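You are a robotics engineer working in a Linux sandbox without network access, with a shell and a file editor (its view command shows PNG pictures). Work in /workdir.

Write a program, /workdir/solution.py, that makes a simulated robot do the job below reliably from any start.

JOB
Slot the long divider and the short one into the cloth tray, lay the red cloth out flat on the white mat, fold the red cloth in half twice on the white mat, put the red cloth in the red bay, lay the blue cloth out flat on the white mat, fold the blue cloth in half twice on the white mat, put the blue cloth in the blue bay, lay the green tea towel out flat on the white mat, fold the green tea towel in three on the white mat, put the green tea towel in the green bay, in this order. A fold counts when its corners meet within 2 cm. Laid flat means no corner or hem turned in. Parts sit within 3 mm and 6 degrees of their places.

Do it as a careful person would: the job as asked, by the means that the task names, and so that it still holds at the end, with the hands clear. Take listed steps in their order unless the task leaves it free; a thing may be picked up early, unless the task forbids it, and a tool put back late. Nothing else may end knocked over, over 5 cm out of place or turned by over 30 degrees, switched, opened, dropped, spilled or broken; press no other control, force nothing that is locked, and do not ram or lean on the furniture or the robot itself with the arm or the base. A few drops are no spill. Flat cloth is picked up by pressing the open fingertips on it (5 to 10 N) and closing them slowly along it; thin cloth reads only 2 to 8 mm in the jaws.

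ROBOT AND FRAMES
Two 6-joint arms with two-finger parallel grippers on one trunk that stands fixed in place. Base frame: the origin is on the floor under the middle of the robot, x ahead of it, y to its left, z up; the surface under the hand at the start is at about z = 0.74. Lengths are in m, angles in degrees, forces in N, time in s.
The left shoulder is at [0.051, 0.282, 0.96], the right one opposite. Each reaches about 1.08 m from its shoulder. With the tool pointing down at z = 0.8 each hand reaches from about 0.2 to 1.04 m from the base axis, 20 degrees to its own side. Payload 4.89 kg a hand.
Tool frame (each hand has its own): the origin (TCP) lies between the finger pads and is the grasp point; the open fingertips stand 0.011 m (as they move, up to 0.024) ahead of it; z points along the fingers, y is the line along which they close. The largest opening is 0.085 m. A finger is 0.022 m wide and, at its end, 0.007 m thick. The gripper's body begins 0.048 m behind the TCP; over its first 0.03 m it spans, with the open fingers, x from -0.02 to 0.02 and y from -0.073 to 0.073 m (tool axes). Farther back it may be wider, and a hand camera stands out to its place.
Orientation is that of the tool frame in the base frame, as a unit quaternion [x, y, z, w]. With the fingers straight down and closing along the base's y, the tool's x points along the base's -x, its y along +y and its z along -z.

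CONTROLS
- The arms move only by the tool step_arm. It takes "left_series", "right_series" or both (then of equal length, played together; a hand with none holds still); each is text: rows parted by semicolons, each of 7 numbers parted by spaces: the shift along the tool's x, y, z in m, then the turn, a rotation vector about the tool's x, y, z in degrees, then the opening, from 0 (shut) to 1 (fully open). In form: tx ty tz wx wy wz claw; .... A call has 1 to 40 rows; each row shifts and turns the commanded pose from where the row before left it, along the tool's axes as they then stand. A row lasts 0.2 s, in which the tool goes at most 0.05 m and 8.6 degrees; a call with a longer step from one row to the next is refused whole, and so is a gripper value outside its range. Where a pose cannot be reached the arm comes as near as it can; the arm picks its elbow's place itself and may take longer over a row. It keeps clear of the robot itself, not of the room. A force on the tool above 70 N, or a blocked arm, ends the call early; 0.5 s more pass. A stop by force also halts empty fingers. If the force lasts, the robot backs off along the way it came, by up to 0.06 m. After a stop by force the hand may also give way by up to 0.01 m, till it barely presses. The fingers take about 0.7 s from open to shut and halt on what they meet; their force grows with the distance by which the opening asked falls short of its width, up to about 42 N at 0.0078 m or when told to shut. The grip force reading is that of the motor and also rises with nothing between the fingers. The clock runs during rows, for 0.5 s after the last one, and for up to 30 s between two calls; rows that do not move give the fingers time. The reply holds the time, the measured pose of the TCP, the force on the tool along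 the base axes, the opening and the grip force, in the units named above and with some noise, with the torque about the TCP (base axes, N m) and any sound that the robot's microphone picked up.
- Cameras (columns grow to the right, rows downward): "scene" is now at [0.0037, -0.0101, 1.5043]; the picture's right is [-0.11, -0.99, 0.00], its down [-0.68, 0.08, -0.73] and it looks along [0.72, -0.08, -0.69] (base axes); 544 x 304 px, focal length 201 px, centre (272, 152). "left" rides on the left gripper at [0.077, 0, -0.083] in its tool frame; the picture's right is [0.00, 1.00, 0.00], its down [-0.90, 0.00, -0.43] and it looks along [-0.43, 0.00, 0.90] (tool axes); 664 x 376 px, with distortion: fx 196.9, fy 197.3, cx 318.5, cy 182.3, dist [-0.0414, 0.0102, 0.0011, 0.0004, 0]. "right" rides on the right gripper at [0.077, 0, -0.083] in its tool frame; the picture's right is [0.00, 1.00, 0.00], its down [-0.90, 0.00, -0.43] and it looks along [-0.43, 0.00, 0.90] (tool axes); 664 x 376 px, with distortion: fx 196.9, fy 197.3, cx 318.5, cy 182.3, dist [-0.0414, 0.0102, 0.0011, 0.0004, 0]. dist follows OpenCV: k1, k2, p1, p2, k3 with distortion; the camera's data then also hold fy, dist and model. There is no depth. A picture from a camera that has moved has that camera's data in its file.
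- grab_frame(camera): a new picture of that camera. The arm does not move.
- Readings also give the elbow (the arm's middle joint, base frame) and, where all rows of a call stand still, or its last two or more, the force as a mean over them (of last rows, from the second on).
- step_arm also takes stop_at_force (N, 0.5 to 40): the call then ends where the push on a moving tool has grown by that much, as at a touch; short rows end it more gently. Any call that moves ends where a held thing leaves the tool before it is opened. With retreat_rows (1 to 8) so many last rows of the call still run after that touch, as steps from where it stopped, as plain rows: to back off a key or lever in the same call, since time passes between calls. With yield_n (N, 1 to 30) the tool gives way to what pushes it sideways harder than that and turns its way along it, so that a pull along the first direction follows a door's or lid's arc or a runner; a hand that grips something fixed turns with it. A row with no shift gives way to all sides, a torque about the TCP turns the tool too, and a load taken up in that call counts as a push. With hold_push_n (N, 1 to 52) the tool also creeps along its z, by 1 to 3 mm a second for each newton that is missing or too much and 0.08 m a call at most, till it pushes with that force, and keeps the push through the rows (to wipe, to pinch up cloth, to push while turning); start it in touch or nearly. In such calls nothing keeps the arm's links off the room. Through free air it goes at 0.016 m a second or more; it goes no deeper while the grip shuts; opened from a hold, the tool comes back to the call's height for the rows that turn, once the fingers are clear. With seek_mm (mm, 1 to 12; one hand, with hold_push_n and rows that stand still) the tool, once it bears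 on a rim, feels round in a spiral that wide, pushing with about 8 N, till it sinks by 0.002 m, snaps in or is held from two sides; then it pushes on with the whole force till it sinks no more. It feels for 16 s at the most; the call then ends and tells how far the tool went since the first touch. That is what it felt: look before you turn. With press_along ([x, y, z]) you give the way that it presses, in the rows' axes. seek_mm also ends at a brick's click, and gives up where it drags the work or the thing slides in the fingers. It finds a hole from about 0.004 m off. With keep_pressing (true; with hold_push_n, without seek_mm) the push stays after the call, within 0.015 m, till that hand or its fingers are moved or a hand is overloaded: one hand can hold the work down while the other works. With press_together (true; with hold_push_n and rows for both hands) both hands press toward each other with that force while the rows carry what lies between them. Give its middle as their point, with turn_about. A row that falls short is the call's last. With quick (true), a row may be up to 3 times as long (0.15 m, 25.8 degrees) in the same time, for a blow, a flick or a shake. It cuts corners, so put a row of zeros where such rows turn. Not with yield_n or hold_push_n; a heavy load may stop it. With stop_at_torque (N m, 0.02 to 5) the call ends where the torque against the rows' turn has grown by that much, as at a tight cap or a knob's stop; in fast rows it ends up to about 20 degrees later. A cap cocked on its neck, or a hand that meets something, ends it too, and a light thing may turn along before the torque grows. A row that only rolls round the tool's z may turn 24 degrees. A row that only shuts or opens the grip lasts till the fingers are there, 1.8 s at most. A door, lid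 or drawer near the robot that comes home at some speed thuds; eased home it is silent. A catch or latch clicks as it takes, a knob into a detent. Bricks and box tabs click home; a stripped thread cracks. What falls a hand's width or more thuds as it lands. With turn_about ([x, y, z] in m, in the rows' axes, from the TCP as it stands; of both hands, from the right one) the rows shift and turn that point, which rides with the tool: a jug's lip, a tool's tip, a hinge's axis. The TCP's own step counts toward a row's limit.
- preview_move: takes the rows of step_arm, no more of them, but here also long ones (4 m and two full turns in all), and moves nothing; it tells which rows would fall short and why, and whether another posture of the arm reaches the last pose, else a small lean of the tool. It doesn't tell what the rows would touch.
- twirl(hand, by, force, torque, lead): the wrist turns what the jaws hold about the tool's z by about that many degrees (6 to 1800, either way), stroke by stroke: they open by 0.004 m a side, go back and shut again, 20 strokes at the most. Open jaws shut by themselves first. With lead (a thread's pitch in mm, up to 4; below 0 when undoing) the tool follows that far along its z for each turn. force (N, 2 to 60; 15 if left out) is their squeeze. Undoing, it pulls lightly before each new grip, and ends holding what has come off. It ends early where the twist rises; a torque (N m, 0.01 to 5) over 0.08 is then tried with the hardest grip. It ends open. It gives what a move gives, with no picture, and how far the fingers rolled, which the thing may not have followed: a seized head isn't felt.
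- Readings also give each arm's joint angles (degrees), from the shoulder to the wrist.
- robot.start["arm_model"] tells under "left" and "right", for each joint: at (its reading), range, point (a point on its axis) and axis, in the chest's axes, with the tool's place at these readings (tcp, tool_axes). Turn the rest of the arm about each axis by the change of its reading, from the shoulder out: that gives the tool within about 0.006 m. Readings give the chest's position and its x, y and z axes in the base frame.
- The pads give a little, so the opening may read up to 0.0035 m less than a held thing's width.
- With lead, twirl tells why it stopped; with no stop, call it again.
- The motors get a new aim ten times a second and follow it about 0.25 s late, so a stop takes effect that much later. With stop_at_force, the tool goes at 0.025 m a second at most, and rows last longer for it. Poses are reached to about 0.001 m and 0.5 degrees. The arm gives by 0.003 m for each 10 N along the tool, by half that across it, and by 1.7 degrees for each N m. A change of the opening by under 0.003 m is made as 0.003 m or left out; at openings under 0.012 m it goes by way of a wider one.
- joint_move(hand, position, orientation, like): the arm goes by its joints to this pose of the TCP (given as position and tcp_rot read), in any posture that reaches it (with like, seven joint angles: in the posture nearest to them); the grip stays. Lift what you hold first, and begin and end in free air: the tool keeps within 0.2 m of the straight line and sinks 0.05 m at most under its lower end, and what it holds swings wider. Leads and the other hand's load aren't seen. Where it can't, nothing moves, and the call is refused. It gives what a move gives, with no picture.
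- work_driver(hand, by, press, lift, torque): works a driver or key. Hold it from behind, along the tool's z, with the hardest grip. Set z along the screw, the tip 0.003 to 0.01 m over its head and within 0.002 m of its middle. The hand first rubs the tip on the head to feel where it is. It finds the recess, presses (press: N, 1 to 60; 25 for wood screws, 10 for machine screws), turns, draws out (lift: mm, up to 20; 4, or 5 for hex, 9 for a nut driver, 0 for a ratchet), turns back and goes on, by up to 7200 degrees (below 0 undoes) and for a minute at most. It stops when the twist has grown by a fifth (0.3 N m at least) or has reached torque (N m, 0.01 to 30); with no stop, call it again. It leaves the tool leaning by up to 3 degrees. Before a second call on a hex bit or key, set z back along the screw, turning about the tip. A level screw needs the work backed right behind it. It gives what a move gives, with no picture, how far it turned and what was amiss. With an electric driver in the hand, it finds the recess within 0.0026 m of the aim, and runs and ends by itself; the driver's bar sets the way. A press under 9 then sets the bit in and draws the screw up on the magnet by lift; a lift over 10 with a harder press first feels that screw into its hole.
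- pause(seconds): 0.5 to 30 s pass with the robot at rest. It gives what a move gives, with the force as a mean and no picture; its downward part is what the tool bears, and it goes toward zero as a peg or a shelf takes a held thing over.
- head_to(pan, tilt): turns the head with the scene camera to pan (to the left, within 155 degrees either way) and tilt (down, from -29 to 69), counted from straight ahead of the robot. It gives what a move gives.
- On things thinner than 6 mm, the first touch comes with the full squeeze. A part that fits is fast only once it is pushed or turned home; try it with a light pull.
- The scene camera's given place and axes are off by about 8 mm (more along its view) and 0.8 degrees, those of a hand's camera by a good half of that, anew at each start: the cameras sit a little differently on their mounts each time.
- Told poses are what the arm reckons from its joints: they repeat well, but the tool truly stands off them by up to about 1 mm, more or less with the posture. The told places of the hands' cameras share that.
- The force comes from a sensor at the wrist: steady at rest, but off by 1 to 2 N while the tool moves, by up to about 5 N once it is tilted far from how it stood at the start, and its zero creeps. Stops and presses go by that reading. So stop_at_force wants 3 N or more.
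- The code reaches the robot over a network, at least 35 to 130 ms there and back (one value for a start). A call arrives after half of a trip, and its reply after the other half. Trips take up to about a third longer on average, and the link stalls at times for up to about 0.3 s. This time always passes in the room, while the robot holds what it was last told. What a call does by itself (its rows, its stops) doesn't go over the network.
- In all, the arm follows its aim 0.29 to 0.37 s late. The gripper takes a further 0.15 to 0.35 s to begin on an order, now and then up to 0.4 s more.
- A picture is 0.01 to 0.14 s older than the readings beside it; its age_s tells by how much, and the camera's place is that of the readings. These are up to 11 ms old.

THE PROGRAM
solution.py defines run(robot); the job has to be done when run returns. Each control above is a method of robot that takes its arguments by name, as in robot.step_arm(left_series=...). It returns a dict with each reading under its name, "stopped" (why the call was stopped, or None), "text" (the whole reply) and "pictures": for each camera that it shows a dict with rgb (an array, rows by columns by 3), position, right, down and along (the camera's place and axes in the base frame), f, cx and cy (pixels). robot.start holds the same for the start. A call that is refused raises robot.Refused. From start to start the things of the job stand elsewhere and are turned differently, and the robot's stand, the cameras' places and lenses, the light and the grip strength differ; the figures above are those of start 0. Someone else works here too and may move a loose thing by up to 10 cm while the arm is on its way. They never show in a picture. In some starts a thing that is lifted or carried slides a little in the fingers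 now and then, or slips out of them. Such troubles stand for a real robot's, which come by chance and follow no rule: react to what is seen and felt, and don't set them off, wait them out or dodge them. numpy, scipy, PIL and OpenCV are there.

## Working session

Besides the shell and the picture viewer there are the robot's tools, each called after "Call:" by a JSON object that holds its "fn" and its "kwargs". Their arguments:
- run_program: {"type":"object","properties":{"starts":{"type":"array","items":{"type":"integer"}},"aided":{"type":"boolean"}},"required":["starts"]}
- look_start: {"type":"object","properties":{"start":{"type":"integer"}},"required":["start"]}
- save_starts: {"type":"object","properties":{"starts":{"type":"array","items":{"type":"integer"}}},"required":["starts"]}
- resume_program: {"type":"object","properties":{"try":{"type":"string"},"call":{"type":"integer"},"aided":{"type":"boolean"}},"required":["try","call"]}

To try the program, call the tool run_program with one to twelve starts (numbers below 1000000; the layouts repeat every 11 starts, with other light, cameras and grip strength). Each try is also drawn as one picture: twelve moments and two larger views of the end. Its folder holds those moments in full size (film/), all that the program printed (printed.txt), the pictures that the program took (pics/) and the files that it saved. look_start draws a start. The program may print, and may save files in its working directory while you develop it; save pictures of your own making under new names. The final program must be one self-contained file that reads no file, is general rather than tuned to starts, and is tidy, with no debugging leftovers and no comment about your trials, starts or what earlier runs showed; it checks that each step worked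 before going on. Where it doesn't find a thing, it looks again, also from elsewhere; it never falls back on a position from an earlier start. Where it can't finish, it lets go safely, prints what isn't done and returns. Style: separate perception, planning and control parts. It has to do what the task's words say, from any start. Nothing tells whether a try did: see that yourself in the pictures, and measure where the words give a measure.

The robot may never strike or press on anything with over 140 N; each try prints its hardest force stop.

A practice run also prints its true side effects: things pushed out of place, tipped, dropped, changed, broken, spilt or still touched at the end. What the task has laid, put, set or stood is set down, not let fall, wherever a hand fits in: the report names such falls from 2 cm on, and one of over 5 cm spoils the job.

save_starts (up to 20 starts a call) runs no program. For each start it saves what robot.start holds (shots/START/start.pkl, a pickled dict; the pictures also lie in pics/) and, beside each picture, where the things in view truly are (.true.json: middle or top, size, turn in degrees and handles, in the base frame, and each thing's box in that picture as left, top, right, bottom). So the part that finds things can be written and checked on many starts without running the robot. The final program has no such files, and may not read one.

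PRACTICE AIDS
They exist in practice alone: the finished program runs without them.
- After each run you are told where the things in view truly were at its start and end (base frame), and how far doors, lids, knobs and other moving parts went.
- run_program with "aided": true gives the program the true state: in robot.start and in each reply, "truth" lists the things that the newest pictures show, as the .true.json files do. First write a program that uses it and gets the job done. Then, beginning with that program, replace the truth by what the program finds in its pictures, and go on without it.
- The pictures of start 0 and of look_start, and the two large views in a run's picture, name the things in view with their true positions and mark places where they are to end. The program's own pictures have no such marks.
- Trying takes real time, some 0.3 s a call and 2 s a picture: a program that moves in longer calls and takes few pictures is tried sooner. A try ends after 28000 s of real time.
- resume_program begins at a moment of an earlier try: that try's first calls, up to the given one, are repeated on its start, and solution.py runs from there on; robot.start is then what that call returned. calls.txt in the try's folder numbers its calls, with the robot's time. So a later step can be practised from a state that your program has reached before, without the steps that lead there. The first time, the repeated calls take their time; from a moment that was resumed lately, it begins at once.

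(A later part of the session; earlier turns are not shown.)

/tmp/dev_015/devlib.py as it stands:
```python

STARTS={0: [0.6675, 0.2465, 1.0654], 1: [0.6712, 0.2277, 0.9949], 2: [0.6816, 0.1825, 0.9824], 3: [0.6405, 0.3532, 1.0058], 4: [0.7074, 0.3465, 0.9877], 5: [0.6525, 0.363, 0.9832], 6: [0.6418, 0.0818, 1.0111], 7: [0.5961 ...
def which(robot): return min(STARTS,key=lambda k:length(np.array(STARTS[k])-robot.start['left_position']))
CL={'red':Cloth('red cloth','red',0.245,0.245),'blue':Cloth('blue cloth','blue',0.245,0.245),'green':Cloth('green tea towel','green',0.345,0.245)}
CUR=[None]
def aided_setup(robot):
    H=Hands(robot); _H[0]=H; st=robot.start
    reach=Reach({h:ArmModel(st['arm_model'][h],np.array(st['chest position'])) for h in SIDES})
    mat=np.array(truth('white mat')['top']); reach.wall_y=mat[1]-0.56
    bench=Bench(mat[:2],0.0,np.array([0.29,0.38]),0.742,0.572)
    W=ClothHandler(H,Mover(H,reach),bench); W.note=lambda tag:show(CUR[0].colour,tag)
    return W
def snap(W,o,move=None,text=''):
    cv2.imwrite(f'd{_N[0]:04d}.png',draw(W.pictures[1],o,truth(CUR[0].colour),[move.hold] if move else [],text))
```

```bash
cd /workdir; ls dev; wc -l dev/p[0-9]*.py; cat dev/build.sh; cat dev/devlib.py
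```

```text
base0.py
build.sh
dbg.py
devlib.py
draw.py
ed.py
fake.py
fake2.py
folds.py
fpics.py
g.py
kin.py
l.sh
last.sh
load.py
mkset.py
mont.py
old_p2b.py
old_p3b.py
old_p5.py
p0_head.py
p1_geom.py
p2_cam.py
p2b_cloth.py
p2c_bench.py
p2d_parts.py
p3_plan.py
p3a_parts.py
p3b_cloth.py
p3c_moves.py
p3c_rim.py
p3d_strategy.py
p4_ctl.py
p4b_mover.py
p4c_parts.py
p5_cloth.py
p6_job.py
pstat.py
res.sh
rows.py
seq.py
sum.sh
t1.py
t2.py
x10.py
x11.py
x12.py
x13.py
x14.py
x15.py
x16.py
x17.py
x18.py
x19.py
x2.py
x20.py
x3.py
x4.py
x5.py
x6.py
x7.py
x8.py
x9.py
xc.py
xe.py
xf.py
xv.py
    26 dev/p0_head.py
   153 dev/p1_geom.py
    90 dev/p2_cam.py
   176 dev/p2b_cloth.py
   139 dev/p2c_bench.py
   253 dev/p2d_parts.py
   128 dev/p3_plan.py
   199 dev/p3a_parts.py
   133 dev/p3b_cloth.py
   319 dev/p3c_moves.py
   143 dev/p3c_rim.py
   107 dev/p3d_strategy.py
    95 dev/p4_ctl.py
    82 dev/p4b_mover.py
   289 dev/p4c_parts.py
   343 dev/p5_cloth.py
    28 dev/p6_job.py
  2703 total
#!/bin/bash
# usage: build.sh [extra files]; the parts first, then the extras
cd /workdir; cat dev/p[0-9]*.py "$@" > solution.py; python3 -m py_compile solution.py && wc -l solution.py

import os
CL={c.colour:c for c in CLOTHS}
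CUR=[CLOTHS[0]]; VAR={}; CAP=[1e9]
RNG=np.random.default_rng(int.from_bytes(os.urandom(4),'little'))
def pick(*a): return a[int(RNG.integers(len(a)))]
class TimeUp(Exception): pass
def around(cls,name,before=None,after=None):
    f=getattr(cls,name)
    def g(self,*a,**k):
        if before: before(self,*a,**k)
        r=f(self,*a,**k)
        if after: after(self,r,*a,**k)
        return r
    setattr(cls,name,g)
def resumed(robot,src,waiting=None):
    import glob
    H=Hands(robot); _H[0]=H; st=robot.start
    reach=Reach({h:ArmModel(st['arm_model'][h],np.array(st['chest position'])) for h in SIDES})
    for s in SIDES: H.mount[s]=Pose(*pickle.load(open(sorted(glob.glob(f'/workdir/runs/{src}/g*_{s}.pkl'))[-1],'rb'))['mount'])
    my=[-.08,-.13,-.18,-.08,-.03,-.08,-.28,-.08,-.03,-.38,-.08][int(src.split('start')[1])%11]
    reach.wall_y=my-0.56; bench=Bench(np.array([0.74,my]),0.0,np.array([0.29,0.38]),0.742,0.572); M=Mover(H,reach)
    W=ClothHandler(H,M,bench,Tray(M,bench))
    if waiting: W.waiting=[CL[c] for c in waiting]
    return W
_SEEN=[None,None]
def picture(W,o,text,marks=(),lines=(),half=0.22):
    g=Grid(o.centre,half,0.001); pic=W.pictures[-1]; im=pic.sample(pic.rgb,g.points(0.745)); im=(255*(np.clip(im,0,255)/255)**0.75).astype(np.uint8)[...,::-1].copy()
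    P=lambda q:tuple(int(v) for v in g.to_pixels(q)); t=truth(CUR[0].name)
    cv2.polylines(im,[g.to_pixels(o.points).astype(np.int32)],True,(0,255,255),1)
    if t:
        for q in t['own_corners']: cv2.circle(im,P(q),3,(0,255,0),-1)
    for q in marks: cv2.circle(im,P(q),9,(255,200,0),2)
    for a,b in lines: cv2.arrowedLine(im,P(a),P(b),(255,255,255),2,tipLength=0.15)
    text=f"{_N[0]} {t['lies_open'] if t else ''}/{CUR[0].openness(o):.2f} {text}"
    cv2.putText(im,text,(3,im.shape[0]-8),0,0.75,(0,0,0),4); cv2.putText(im,text,(3,im.shape[0]-8),0,0.75,(255,255,255),2)
    cv2.imwrite(f'd{_N[0]:04d}.png',im)
def mm(v): return np.round(np.asarray(v)*1000).astype(int).tolist()
def gaps():
    t=truth(CUR[0].name)
    if not t: return ''
    c=np.array(t['own_corners']); return f"true {mm(side_lengths(c))} z {mm(c[:,2]-0.742)} top {mm(t['top_z']-0.742)}"
def _found(W,o,cloth,layers=1):
    _SEEN[:]=[W,o]; CUR[0]=cloth; t=truth(cloth.name); ev('view',colour=cloth.colour,area=cloth.openness(o),points=o.points[::3])
    log('  VIEW',cloth.colour,t and t['lies_open'],f'{cloth.openness(o):.2f}','at',mm(o.centre-W.bench.mat),'box',mm(side_lengths(long_side_first(o.box()))[:2]),round(wrap(long_bearing(o.box()),180)),gaps(),f'T{time.time()-_T0:.0f}')
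    picture(W,o,'')
    if time.time()-_T0>CAP[0]: raise TimeUp
around(ClothHandler,'find',after=_found)
_tp=[0]
def _planned(S,step,o,others):
    W=_SEEN[0]; fl=find_flaws(o,S.cloth.size) if S.history[-1]>NEARLY_FLAT else []; ft=[(f.kind[0],round(bearing(f.outward)),mm(f.depth)) for f in fl]; dt=f'{time.process_time()-_tp[0]:.1f}s'
    if isinstance(step,Move):
        h=step.hold; sp=step.course.fall[-1].spin; dr=round(bearing(step.course.fall[-1].middle-step.course.fall[-2].middle)); flip=abs(wrap(bearing(h.outward)+sp-dr))>90
        pn={0.015:'',0.03:'top',0.028:'deep',0.026:''}[h.pinch.inset]; VAR.update(rel=pick('plain','unpinch'))
        text=f"{h.kind[0]}{pn} {h.promise:.2f} d{dr}{'F'*int(flip)} s{sp:.0f}"; picture(W,o,text,h.places)
        ev('plan',what='lift',kind=h.kind,places=h.places,pinch=pn,draw=dr,spin=sp,flip=flip,var=dict(VAR),flaws=ft,colour=S.cloth.colour)
        log('  PLAN lift',text,'cost',round(step.cost,2),'span',mm(step.rig.span),'pitch',[round(length(yaw_and_tilt(p.R)[1])) for p in step.rig.spots.values()],VAR,'stale',S.stale,ft,dt)
    elif isinstance(step,Comb):
        a=step.spots[step.sweeper].p; picture(W,o,f'comb {step.press}',[step.spots[other_side(step.sweeper)].p],[(a,a+step.stroke)])
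        ev('plan',what='comb',press=step.press,flaws=ft,dir=round(bearing(step.stroke)),colour=S.cloth.colour); log('  PLAN comb',step.press,round(bearing(step.stroke)),ft,dt)
    elif isinstance(step,Slide):
        what='overhang' if min(p.p[0] for p in step.poses[1:])<step.poses[-1].p[0]-0.03 else 'shift'
        picture(W,o,f'{what} {step.spin:.0f}',[step.poses[0].p]); ev('plan',what=what,flaws=ft,spin=step.spin,colour=S.cloth.colour); log('  PLAN',what,round(step.spin),ft,dt)
    else: picture(W,o,'FLAT'); ev('flat',colour=S.cloth.colour); log('  FLAT',S.cloth.colour,len(S.history),ft)
around(Spreading,'next_step',lambda *a:_tp.__setitem__(0,time.process_time()),_planned)
def _pinched(K,ok,move,pin=None):
    ev('pinch',ok=ok,kind=move.hold.kind); log('    pinch',move.hold.kind,{s[0]:round(K.hands.opening(s)*1000,1) for s in move.rig.spots},'' if ok else 'MISSED')
around(ClothHands,'pinch',after=_pinched)
around(ClothHands,'stretch',after=lambda K,rig,move,widest:log('    stretch',mm([move.rig.span,rig.span,widest.span]),{s[0]:round(K.hands.opening(s)*1000,1) for s in SIDES}))
around(ClothHands,'follow',after=lambda K,r,path,speed:(r and K.holding(path[0])) or log('    LOST',{s[0]:round(K.hands.opening(s)*1000,1) for s in path[0]}))
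def _course(tag):
    def f(K,move,pin=None):
        W,o=_SEEN; last=move.course.fall[-1]
        log('  PLAN',tag if not pin else 'part',move.hold.kind,list(move.rig.spots),'cost',round(move.cost,2),'pitch',[round(length(yaw_and_tilt(p.R)[1])) for p in move.rig.spots.values()],'end',last.middle,round(last.spin),mm(np.array(last.tilt)/1000))
        ev('plan',what=tag if not pin else 'part',colour=CUR[0].colour)
        if tag=='fold' or pin: picture(W,o,tag if not pin else 'part',list(move.hold.places)+[p.p for p in (pin or {}).values()],[(move.hold.middle,last.middle)])
    return f
around(ClothHands,'drape',_course('fold')); around(ClothHands,'carry',_course('stow'))
def _bay(W,o,cloth):
    ev('bay',colour=cloth.colour); b=W.tray.bay(cloth.colour); t=truth('cloth tray')
    if o: picture(W,o,'bay'); log('  BAY',cloth.colour,lies_in_bay(o,cloth,b),'at',mm(o.centre-b.p[:2]),'box',mm(side_lengths(long_side_first(o.box()))[:2]),round(wrap(long_bearing(o.box()),90)),f'area {o.area/np.prod(cloth.sizes[-1]):.2f}',gaps(),'tray err',t and mm(W.tray.pose.p[:2]-t['centre'][:2]))
    else: log('  BAY none')
around(ClothHandler,'look_into_bay',after=_bay)
around(ClothHandler,'regroup',lambda W,s:log('  SETBACK',s))
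around(ClothHandler,'put_away',after=lambda W,r,c:log('  DONE',c.colour,W.rounds,f'T{time.time()-_T0:.0f}'))
around(DividerHandler,'slot',after=lambda P,r,D:log('  DONE',D.name,truth(D.name) and (truth(D.name)['centre'],truth(D.name)['yaw']),f'T{time.time()-_T0:.0f}'))
DividerHandler.note=lambda self,tag,D,pose,*rest:tag in('setback','tray moved') and log('  DIV',tag,D.name,*rest)
_run0=run
def run(robot):
    try: _run0(robot)
    except Exception: log(traceback.format_exc())
    log('real',time.time()-_T0)
```

```bash
cd /workdir; cat dev/p5_cloth.py dev/p6_job.py
```

```text
PIN_PRESS, COMB_PIN_PRESS, SLIDE_PRESS = 14.0, 8.0, 6.0


class ClothHands:
    """What the hands do with cloth: pinch it, take it along a course, comb it and slide it."""

    def __init__(self, hands, mover):
        self.hands, self.mover = hands, mover

    def holding(self, sides, least=0.0006):
        return all(self.hands.opening(side) > least for side in sides)

    def close_along(self, spots, push, pinch, outward):
        """The rows with which hands that touch the cloth press on it and close along it.

        The press is eased before the last squeeze, which could otherwise drive the cloth into the mat.
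        """
        rows, claws = {}, np.linspace(pinch.claw, 0.1, max(3, int(pinch.claw / 0.08)))
        for side, pose in spots.items():
            sway = 0.0013 * unit(pose.R[:, 0] * [1, 1, 0])
            rises = np.diff(finger_reach(claws)) * abs(pose.R[2, 2])
            closing = [(at_height(-outward * pinch.slide / len(rises), rise), claw) for rise, claw in zip(rises, claws[1:])]
            closing += [(0 * UP, 0.1)] * 2
            rows[side] = [((push[side] - pinch.press) / ARM_STIFFNESS * UP, pinch.claw), (0 * UP, pinch.claw)]
            rows[side] += [(shift + sway * (-1) ** k, claw) for k, (shift, claw) in enumerate(closing)]
            rows[side] += [((pinch.press - 0.5) / ARM_STIFFNESS * UP - sway * (len(closing) % 2), 0.0), (0 * UP, 0.0)]
        return rows

    def pinch(self, move, pin=None):
        """Pinches up the hold of a move, while another hand may press down at pin; True if each hand then holds cloth."""
        spots, pinch = move.rig.spots, move.hold.pinch
        push = self.mover.touch({**spots, **(pin or {})}, pinch.claw)
        for side in pin or ():
            self.hands.nudge({side: [((push[side] - PIN_PRESS) / ARM_STIFFNESS * UP, pinch.claw)]})
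        self.hands.nudge(self.close_along(spots, push, pinch, move.hold.outward))
        return self.holding(spots)

    def let_go(self, sides, claw=0.6):
        away = {side: self.hands.pose(side).backed(0.06) for side in sides}
        self.hands.move({side + "_claw": claw for side in sides}, dict(rows=1), away)

    def follow(self, path, speed):
        """Takes the hands along a path; goes on with one hand if the other loses its hold. False if both have."""
        hands, first = self.hands, next(iter(path[0]))
        for _ in range(3):
            stopped = hands.move(*[dict(poses, speed=speed) for poses in path])
            if not any(self.holding([side]) for side in path[0]):
                return False
            if not stopped:
                break
            path = path[nearest_leg([poses[first].p for poses in path], hands.pose(first).p):]
        return True

    def stretch(self, move, widest):
        """Draws the hands apart till the hem between them is taut; returns the Rig as it then is."""
        hands = self.hands
        taut = hands.move(dict(widest.poses(move.course.rise[-1]), speed=0.02), stop_at_force=3)
        return move.rig.widened(length((hands.pose("left").p - hands.pose("right").p)[:2]) - 0.004 * bool(taut))

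    def lift_and_lay(self, move, widest):
        """Lifts a cloth, stretches it and lays it down; returns where it was let go and whether a hand held
        several layers, or None if it did not come up."""
        hands, rig, course = self.hands, move.rig, move.course
        if not (self.pinch(move) and self.follow(rig.path(course.rise), 0.18)):
            return self.let_go(rig.spots)
        layered = max(hands.opening(side) for side in rig.spots) > ONE_PLY
        if widest.span > rig.span + 0.004 and self.holding(rig.spots):
            rig = self.stretch(move, widest)
        self.follow(rig.path(course.fall) or move.rig.path(course.fall), 0.15)
        places = [hands.pose(side).p[:2] for side in rig.spots]
        self.release(move)
        return places, layered

    def release(self, move):
        self.let_go(move.rig.spots)

    def drape(self, move):
        """Lifts a cloth by a crease and lays it down folded; the fingers slip off the crease barely open."""
        hands, sides, reach = self.hands, move.rig.spots, self.mover.reach
        if not self.pinch(move):
            return self.let_go(sides, 0.45)
        self.follow(move.rig.path(move.course.rise + move.course.fall), 0.12)
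        hands.move(dict(rows=1), {side + "_claw": 0.15 for side in sides})
        off, away = ({side: reach.lean(side, hands.pose(side).backed(0.035).raised(up), 0.006) or hands.pose(side).raised(up)
                      for side in sides} for up in (0.004, 0.07))
        hands.move(dict(off, speed=0.1), away)

    def part(self, move, pin):
        """Takes a cloth along a course while the other hand presses down at pin."""
        if self.pinch(move, pin):
            self.follow(move.rig.path(move.course.rise + move.course.fall), 0.12)
        self.let_go([*move.rig.spots, *pin], 0.4)

    def scoop_and_lay(self, move):
        """Scoops up an end that juts out over the table's edge and lays it down elsewhere; False if it was not caught."""
        hands, sides = self.hands, list(move.approach[0])

        def claws(claw):
            return {side + "_claw": claw for side in sides}

        if len(sides) == 1:
            self.mover.rest(other_side(*sides))
        self.mover.go(move.approach[0], **claws(SCOOP_CLAW))
        hands.move(*move.approach[1:-1], dict(move.approach[-1], speed=0.1), dict(rows=1))
        if all(length(hands.pose(side).p - pose.p) < 0.004 for side, pose in move.approach[-1].items()):
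            hands.move(*[dict(poses, speed=0.05) for poses in move.scoop[:-1]], dict(move.scoop[-1], **claws(0.0), rows=6), dict(rows=3))
            if self.holding(sides):
                self.follow(move.course, 0.1)
                hands.move(dict(rows=1), claws(SLIP_CLAW), dict(rows=1), dict(move.slip[0], speed=0.07), move.slip[1])
                return True
        hands.move(claws(SLIP_CLAW), {side: hands.pose(side).shifted([-0.04, 0, 0]) for side in sides}, move.approach[0])
        return False

    def comb(self, comb):
        hands, push = self.hands, self.mover.touch(comb.spots, 0.0)
        count, rows = int(length(comb.stroke) / 0.008), {}
        for side in comb.spots:
            press, stroke = (comb.press, comb.stroke) if side == comb.sweeper else (COMB_PIN_PRESS, 0 * UP)
            rows[side] = [(shift, 0.0) for shift in [(push[side] - press) / ARM_STIFFNESS * UP, 0 * UP] + [stroke / count] * count]
        hands.nudge(rows)
        hands.move({side: hands.pose(side).backed(0.06) for side in comb.spots})

    def slide(self, slide):
        hands, side = self.hands, slide.side
        self.mover.touch({side: slide.poses[0]}, 1.0)
        z = hands.pose(side).p[2]
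        hands.move(*[{side: Pose(at_height(pose.p, z), pose.R), "speed": 0.1} for pose in slide.poses[1:]], dict(rows=1),
                   hold_push_n=SLIDE_PRESS)
        hands.move({side: hands.pose(side).raised(0.06)})

    def fish(self, side, above, goal):
        """Feels down from a pose for cloth at an unknown height, pinches it up and lowers it at goal."""
        hands = self.hands
        self.mover.rest(other_side(side))
        self.mover.go({side: above}, **{side + "_claw": STACK_PINCH.claw})
        hands.move({side: above.raised(TABLE_Z - above.p[2])}, stop_at_force=4)
        hands.nudge(self.close_along({side: above}, {side: 4.0}, STACK_PINCH, np.zeros(2)))
        if self.holding([side]):
            way = [above.raised(0.2), goal.raised(above.p[2] + 0.2 - goal.p[2]), goal]
            self.follow([{side: self.mover.reach.lean(side, pose) or pose} for pose in way], 0.12)
        self.let_go([side], STACK_PINCH.claw)


ROUNDS = 70     # how often a cloth is looked at and handled to spread it before it is given up


class ClothHandler:
    """Spreads, folds and stows the cloths, looking after each step at what came of it."""

    def __init__(self, hands, mover, bench, tray):
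        self.hands, self.mover, self.bench, self.tray = hands, mover, bench, tray
        self.reach, self.work = mover.reach, ClothHands(hands, mover)
        self.planner, self.edge = ClothPlanner(self.reach, bench), EdgePlanner(self.reach, bench)
        self.chance = np.random.default_rng(0)
        self.waiting = list(CLOTHS)     # the cloths that are not yet in their bays
        self.expected = None            # where the cloth in work should lie
        self.pictures = []
        self.rounds = 0

    def view(self, at):
        """Takes a picture with each hand from over this place."""
        goal = {}
        for side, aside in zip(SIDES, (0.135, -0.135)):
            for pull in (0.0, 0.06, 0.12, 0.2):
                place = at + [0, aside] + pull * unit(self.reach.arms[side].base[:2] - at)
                goal[side] = self.reach.lean(side, Pose(at_height(place, self.bench.mat_z + 0.29), tool_down(0)))
                if goal[side] and length(yaw_and_tilt(goal[side].R)[1]) < 25:
                    break
        self.mover.go({s: pose or self.reach.rest_pose(s) for s, pose in goal.items()}, settle=True, left_claw=1, right_claw=1)
        self.pictures = [self.hands.look(side) for side in SIDES]

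    def outline_of(self, cloth, near, layers=1):
        """The outline of a cloth outside the tray in the newest pictures, or None."""
        to_tray = self.tray.pose.inverse()
        return find_outline(self.pictures, cloth.colour, near, self.bench.mat_z + 0.002 + LAYER * layers,
                            lambda points: abs(to_tray @ points)[..., :2].max(axis=-1) < TRAY_HALF + 0.003)

    def find(self, cloth, layers=1):
        """The outline of a cloth, looked for where it is expected, then round the mat, and at last in the tray."""
        places = [self.bench.mat + shift for shift in ([0, 0.32], [0, 0], [0, 0.5], [0.18, 0.15])]
        for at in places if self.expected is None else [self.expected] + places:
            for _ in range(3):
                self.view(at)
                outline = self.outline_of(cloth, at, layers)
                if outline is None or (outline.whole and length(outline.centre - at) < 0.13):
                    break
                at = np.maximum(outline.centre, [self.bench.edge_x + 0.08, -np.inf])
            if outline:
                self.expected = np.maximum(outline.centre, [self.bench.edge_x + 0.08, -np.inf])
                return outline
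        self.fetch_from_tray(cloth)
        raise Setback(f"the {cloth.name} was not found")

    def in_the_way(self, cloth, outline, other):
        """Whether another cloth lies where this one is worked, or touches it and so may be caught in it."""
        inside = abs(self.bench.local(other.points) - self.bench.local(self.planner.place_for(cloth))) < np.flip(cloth.size) / 2
        touching = min(length(point - outline.nearest(point)) for point in other.points[::4]) < 0.008
        return touching or inside.all(axis=1).any()

    def make_room(self, cloth, outline, others):
        """Takes another cloth that is in the way off to the left; returns whether there was one."""
        for name, other in others.items():
            park = self.bench.mat + [-0.04, 0.33 if name == self.waiting[1].name and len(others) > 1 else 0.44]
            plan = self.in_the_way(cloth, outline, other) and self.planner.parting(outline, other, park)
            if plan:
                self.work.part(*plan)
                return True
        return False

    def spread(self, cloth):
        """Lays a cloth out flat on the mat; returns its outline."""
        spreading, partings = Spreading(self.planner, cloth, self.chance), 0
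        while self.rounds < ROUNDS:
            self.rounds += 1
            outline = self.find(cloth)
            others = {c.name: seen for c in self.waiting if c is not cloth and (seen := self.outline_of(c, outline.centre))}
            if spreading.set_down and self.make_room(cloth, outline, others):
                partings += 1
                if partings > 3:
                    raise Impasse(f"the {cloth.name} is caught in another cloth and does not come free")
                continue
            step = spreading.next_step(outline, list(others.values()))
            if step is None:
                return outline
            if isinstance(step, Comb):
                self.work.comb(step)
                continue
            if isinstance(step, Slide):
                self.work.slide(step)
            elif laid := self.work.lift_and_lay(step, self.planner.widest(step, cloth.size[0] - 0.02)):
                spreading.lifted(*laid)
                partings = 0
            else:
                spreading.missed += step.hold.places
                continue
            self.expected = self.planner.place_for(cloth)
        raise Setback(f"the {cloth.name} does not come to lie flat")

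    def fold_first(self, cloth, outline):
        """Halves a square cloth, or lays a long one in three; returns its outline."""
        for _ in range(4):
            corners = outline.quad()
            if move := self.planner.first_fold(corners, cloth):
                self.work.drape(move)
            elif slide := self.planner.shifting(corners, outline.centre + 0.03 * unit([0.5, 0.0] - outline.centre)):
                self.work.slide(slide)
            outline = self.find(cloth, 2)
            if lies_as(outline, cloth.sizes[1]):
                return outline
            if not lies_as(outline, cloth.size) or find_flaws(outline, cloth.size, 0.005):
                break
        raise Setback(f"the first fold of the {cloth.name} went amiss")

    def present(self, cloth, outline, size, facing):
        """Slides a folded cloth till the side that faces this way juts out over the table's edge; returns its corners."""
        layers = round(np.prod(cloth.size) / np.prod(size))
        for _ in range(4):
            corners = outline.quad()
            edge, outward = side_facing(corners, facing)
            if abs(wrap(bearing(outward) - 180)) < 5 and -0.009 < self.bench.edge_x - edge[0] - JUT < 0.015:
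                return corners
            slide = self.planner.presenting(corners, facing, layers)
            if slide is None:
                break
            self.work.slide(slide)
            self.expected, facing = slide.poses[-1].p[:2], heading(180)[:2]
            outline = self.find(cloth, layers)
            if not lies_as(outline, size):
                break
        raise Setback(f"the {cloth.name} could not be brought to the table's edge")

    def fold_again(self, cloth, outline):
        """Halves a cloth again whose first crease is on its far side; its corners come to lie far right. Returns its outline."""
        facing = heading(90)[:2]
        for _ in range(3):
            move = self.edge.folding_over(self.present(cloth, outline, cloth.sizes[1], facing))
            if move is None:
                break
            self.work.scoop_and_lay(move)
            outline, facing = self.find(cloth, 4), heading(180)[:2]
            if lies_as(outline, cloth.sizes[2]):
                return outline
            if not lies_as(outline, cloth.sizes[1]):
                break
        raise Setback(f"the second fold of the {cloth.name} went amiss")

    def look_into_bay(self, cloth):
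        """The outline of what lies of a cloth in and round its bay, seen from straight above, or None."""
        bay = self.tray.bay(cloth.colour)
        self.pictures = self.mover.look_at("right", bay.p, [0, 20, -20, 45, -45], distance=0.3, steepness=88)
        return self.pictures and find_outline(self.pictures, cloth.colour, bay.p, bay.p[2] + 0.006)

    def fetch_from_tray(self, cloth):
        """Takes a cloth that lies in or on the tray back to the mat."""
        self.mover.rest("left")
        outline = self.look_into_bay(cloth)
        if outline and outline.area > 1.6 * np.prod(LABEL_SIZE):
            above = self.planner.over_tray(outline, self.tray.pose)
            self.expected = self.bench.mat
            self.work.fish("right", above, Pose(at_height(self.bench.mat, self.bench.mat_z + 0.06), above.R))

    def stow(self, cloth, outline):
        """Puts a folded cloth into its bay; a square is held near its corners, so that these stay together."""
        facing, aside, draws = (heading(0), 0.025, {0: 0.008, -90: 0.008}) if cloth.square else (heading(180), 0.0, {90: 0.065, -90: 0.022})
        for _ in range(3):
            corners = self.present(cloth, outline, cloth.sizes[-1], facing[:2])
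            self.mover.rest("left")
            self.tray.look([c.colour for c in self.waiting])
            move = self.edge.into_bay(corners, aside, self.tray.bay(cloth.colour), draws)
            if move is None:
                raise Setback(f"the {cloth.colour} bay is out of reach")
            if self.work.scoop_and_lay(move):
                stowed = self.look_into_bay(cloth)
                if stowed and lies_in_bay(stowed, cloth, self.tray.bay(cloth.colour)):
                    return
                self.fetch_from_tray(cloth)
                break
            outline, facing = self.find(cloth, 4), heading(180)
            if not lies_as(outline, cloth.sizes[-1]):
                break
        raise Setback(f"the {cloth.name} did not come to lie folded in its bay")

    def put_away(self, cloth):
        """Spreads, folds and stows one cloth, beginning anew where a step goes amiss."""
        self.expected, self.rounds, troubles = None, 0, []
        while self.rounds < ROUNDS and len(troubles) < 20:
            try:
                outline = self.fold_first(cloth, self.spread(cloth))
                self.stow(cloth, self.fold_again(cloth, outline) if cloth.square else outline)
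                return self.waiting.remove(cloth)
            except Impasse:
                raise
            except Setback as setback:
                troubles.append(setback)
                self.regroup(setback)
        raise troubles[-1]

    def regroup(self, setback):
        low = [side for side in SIDES if self.hands.pose(side).p[2] < TABLE_Z + 0.12 or self.hands.claw[side] < 0.1]
        if low:
            self.work.let_go(low)


# ======================================================================================
# The job
# ======================================================================================

def run(robot):
    hands = Hands(robot)
    chest = np.array(robot.start["chest position"])
    mover = Mover(hands, Reach({side: ArmModel(robot.start["arm_model"][side], chest) for side in SIDES}))
    to_do = [f"slot in the {divider.name}" for divider in DIVIDERS]
    to_do += [f"lay out, fold and stow the {cloth.name}" for cloth in CLOTHS]
    try:
        bench = survey(hands, mover)
        tray = Tray(mover, bench)
        dividers, cloths = DividerHandler(hands, mover, bench, tray), ClothHandler(hands, mover, bench, tray)
        for divider in DIVIDERS:
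            dividers.slot(divider)
            to_do.pop(0)
        for cloth in CLOTHS:
            cloths.put_away(cloth)
            to_do.pop(0)
    except Setback as setback:
        print(f"Stopped because {setback}. Not done: {'; '.join(to_do)}.")
    try:
        mover.rest(*SIDES)
    except Setback as setback:
        print(f"The hands stay where they are because {setback}.")
```

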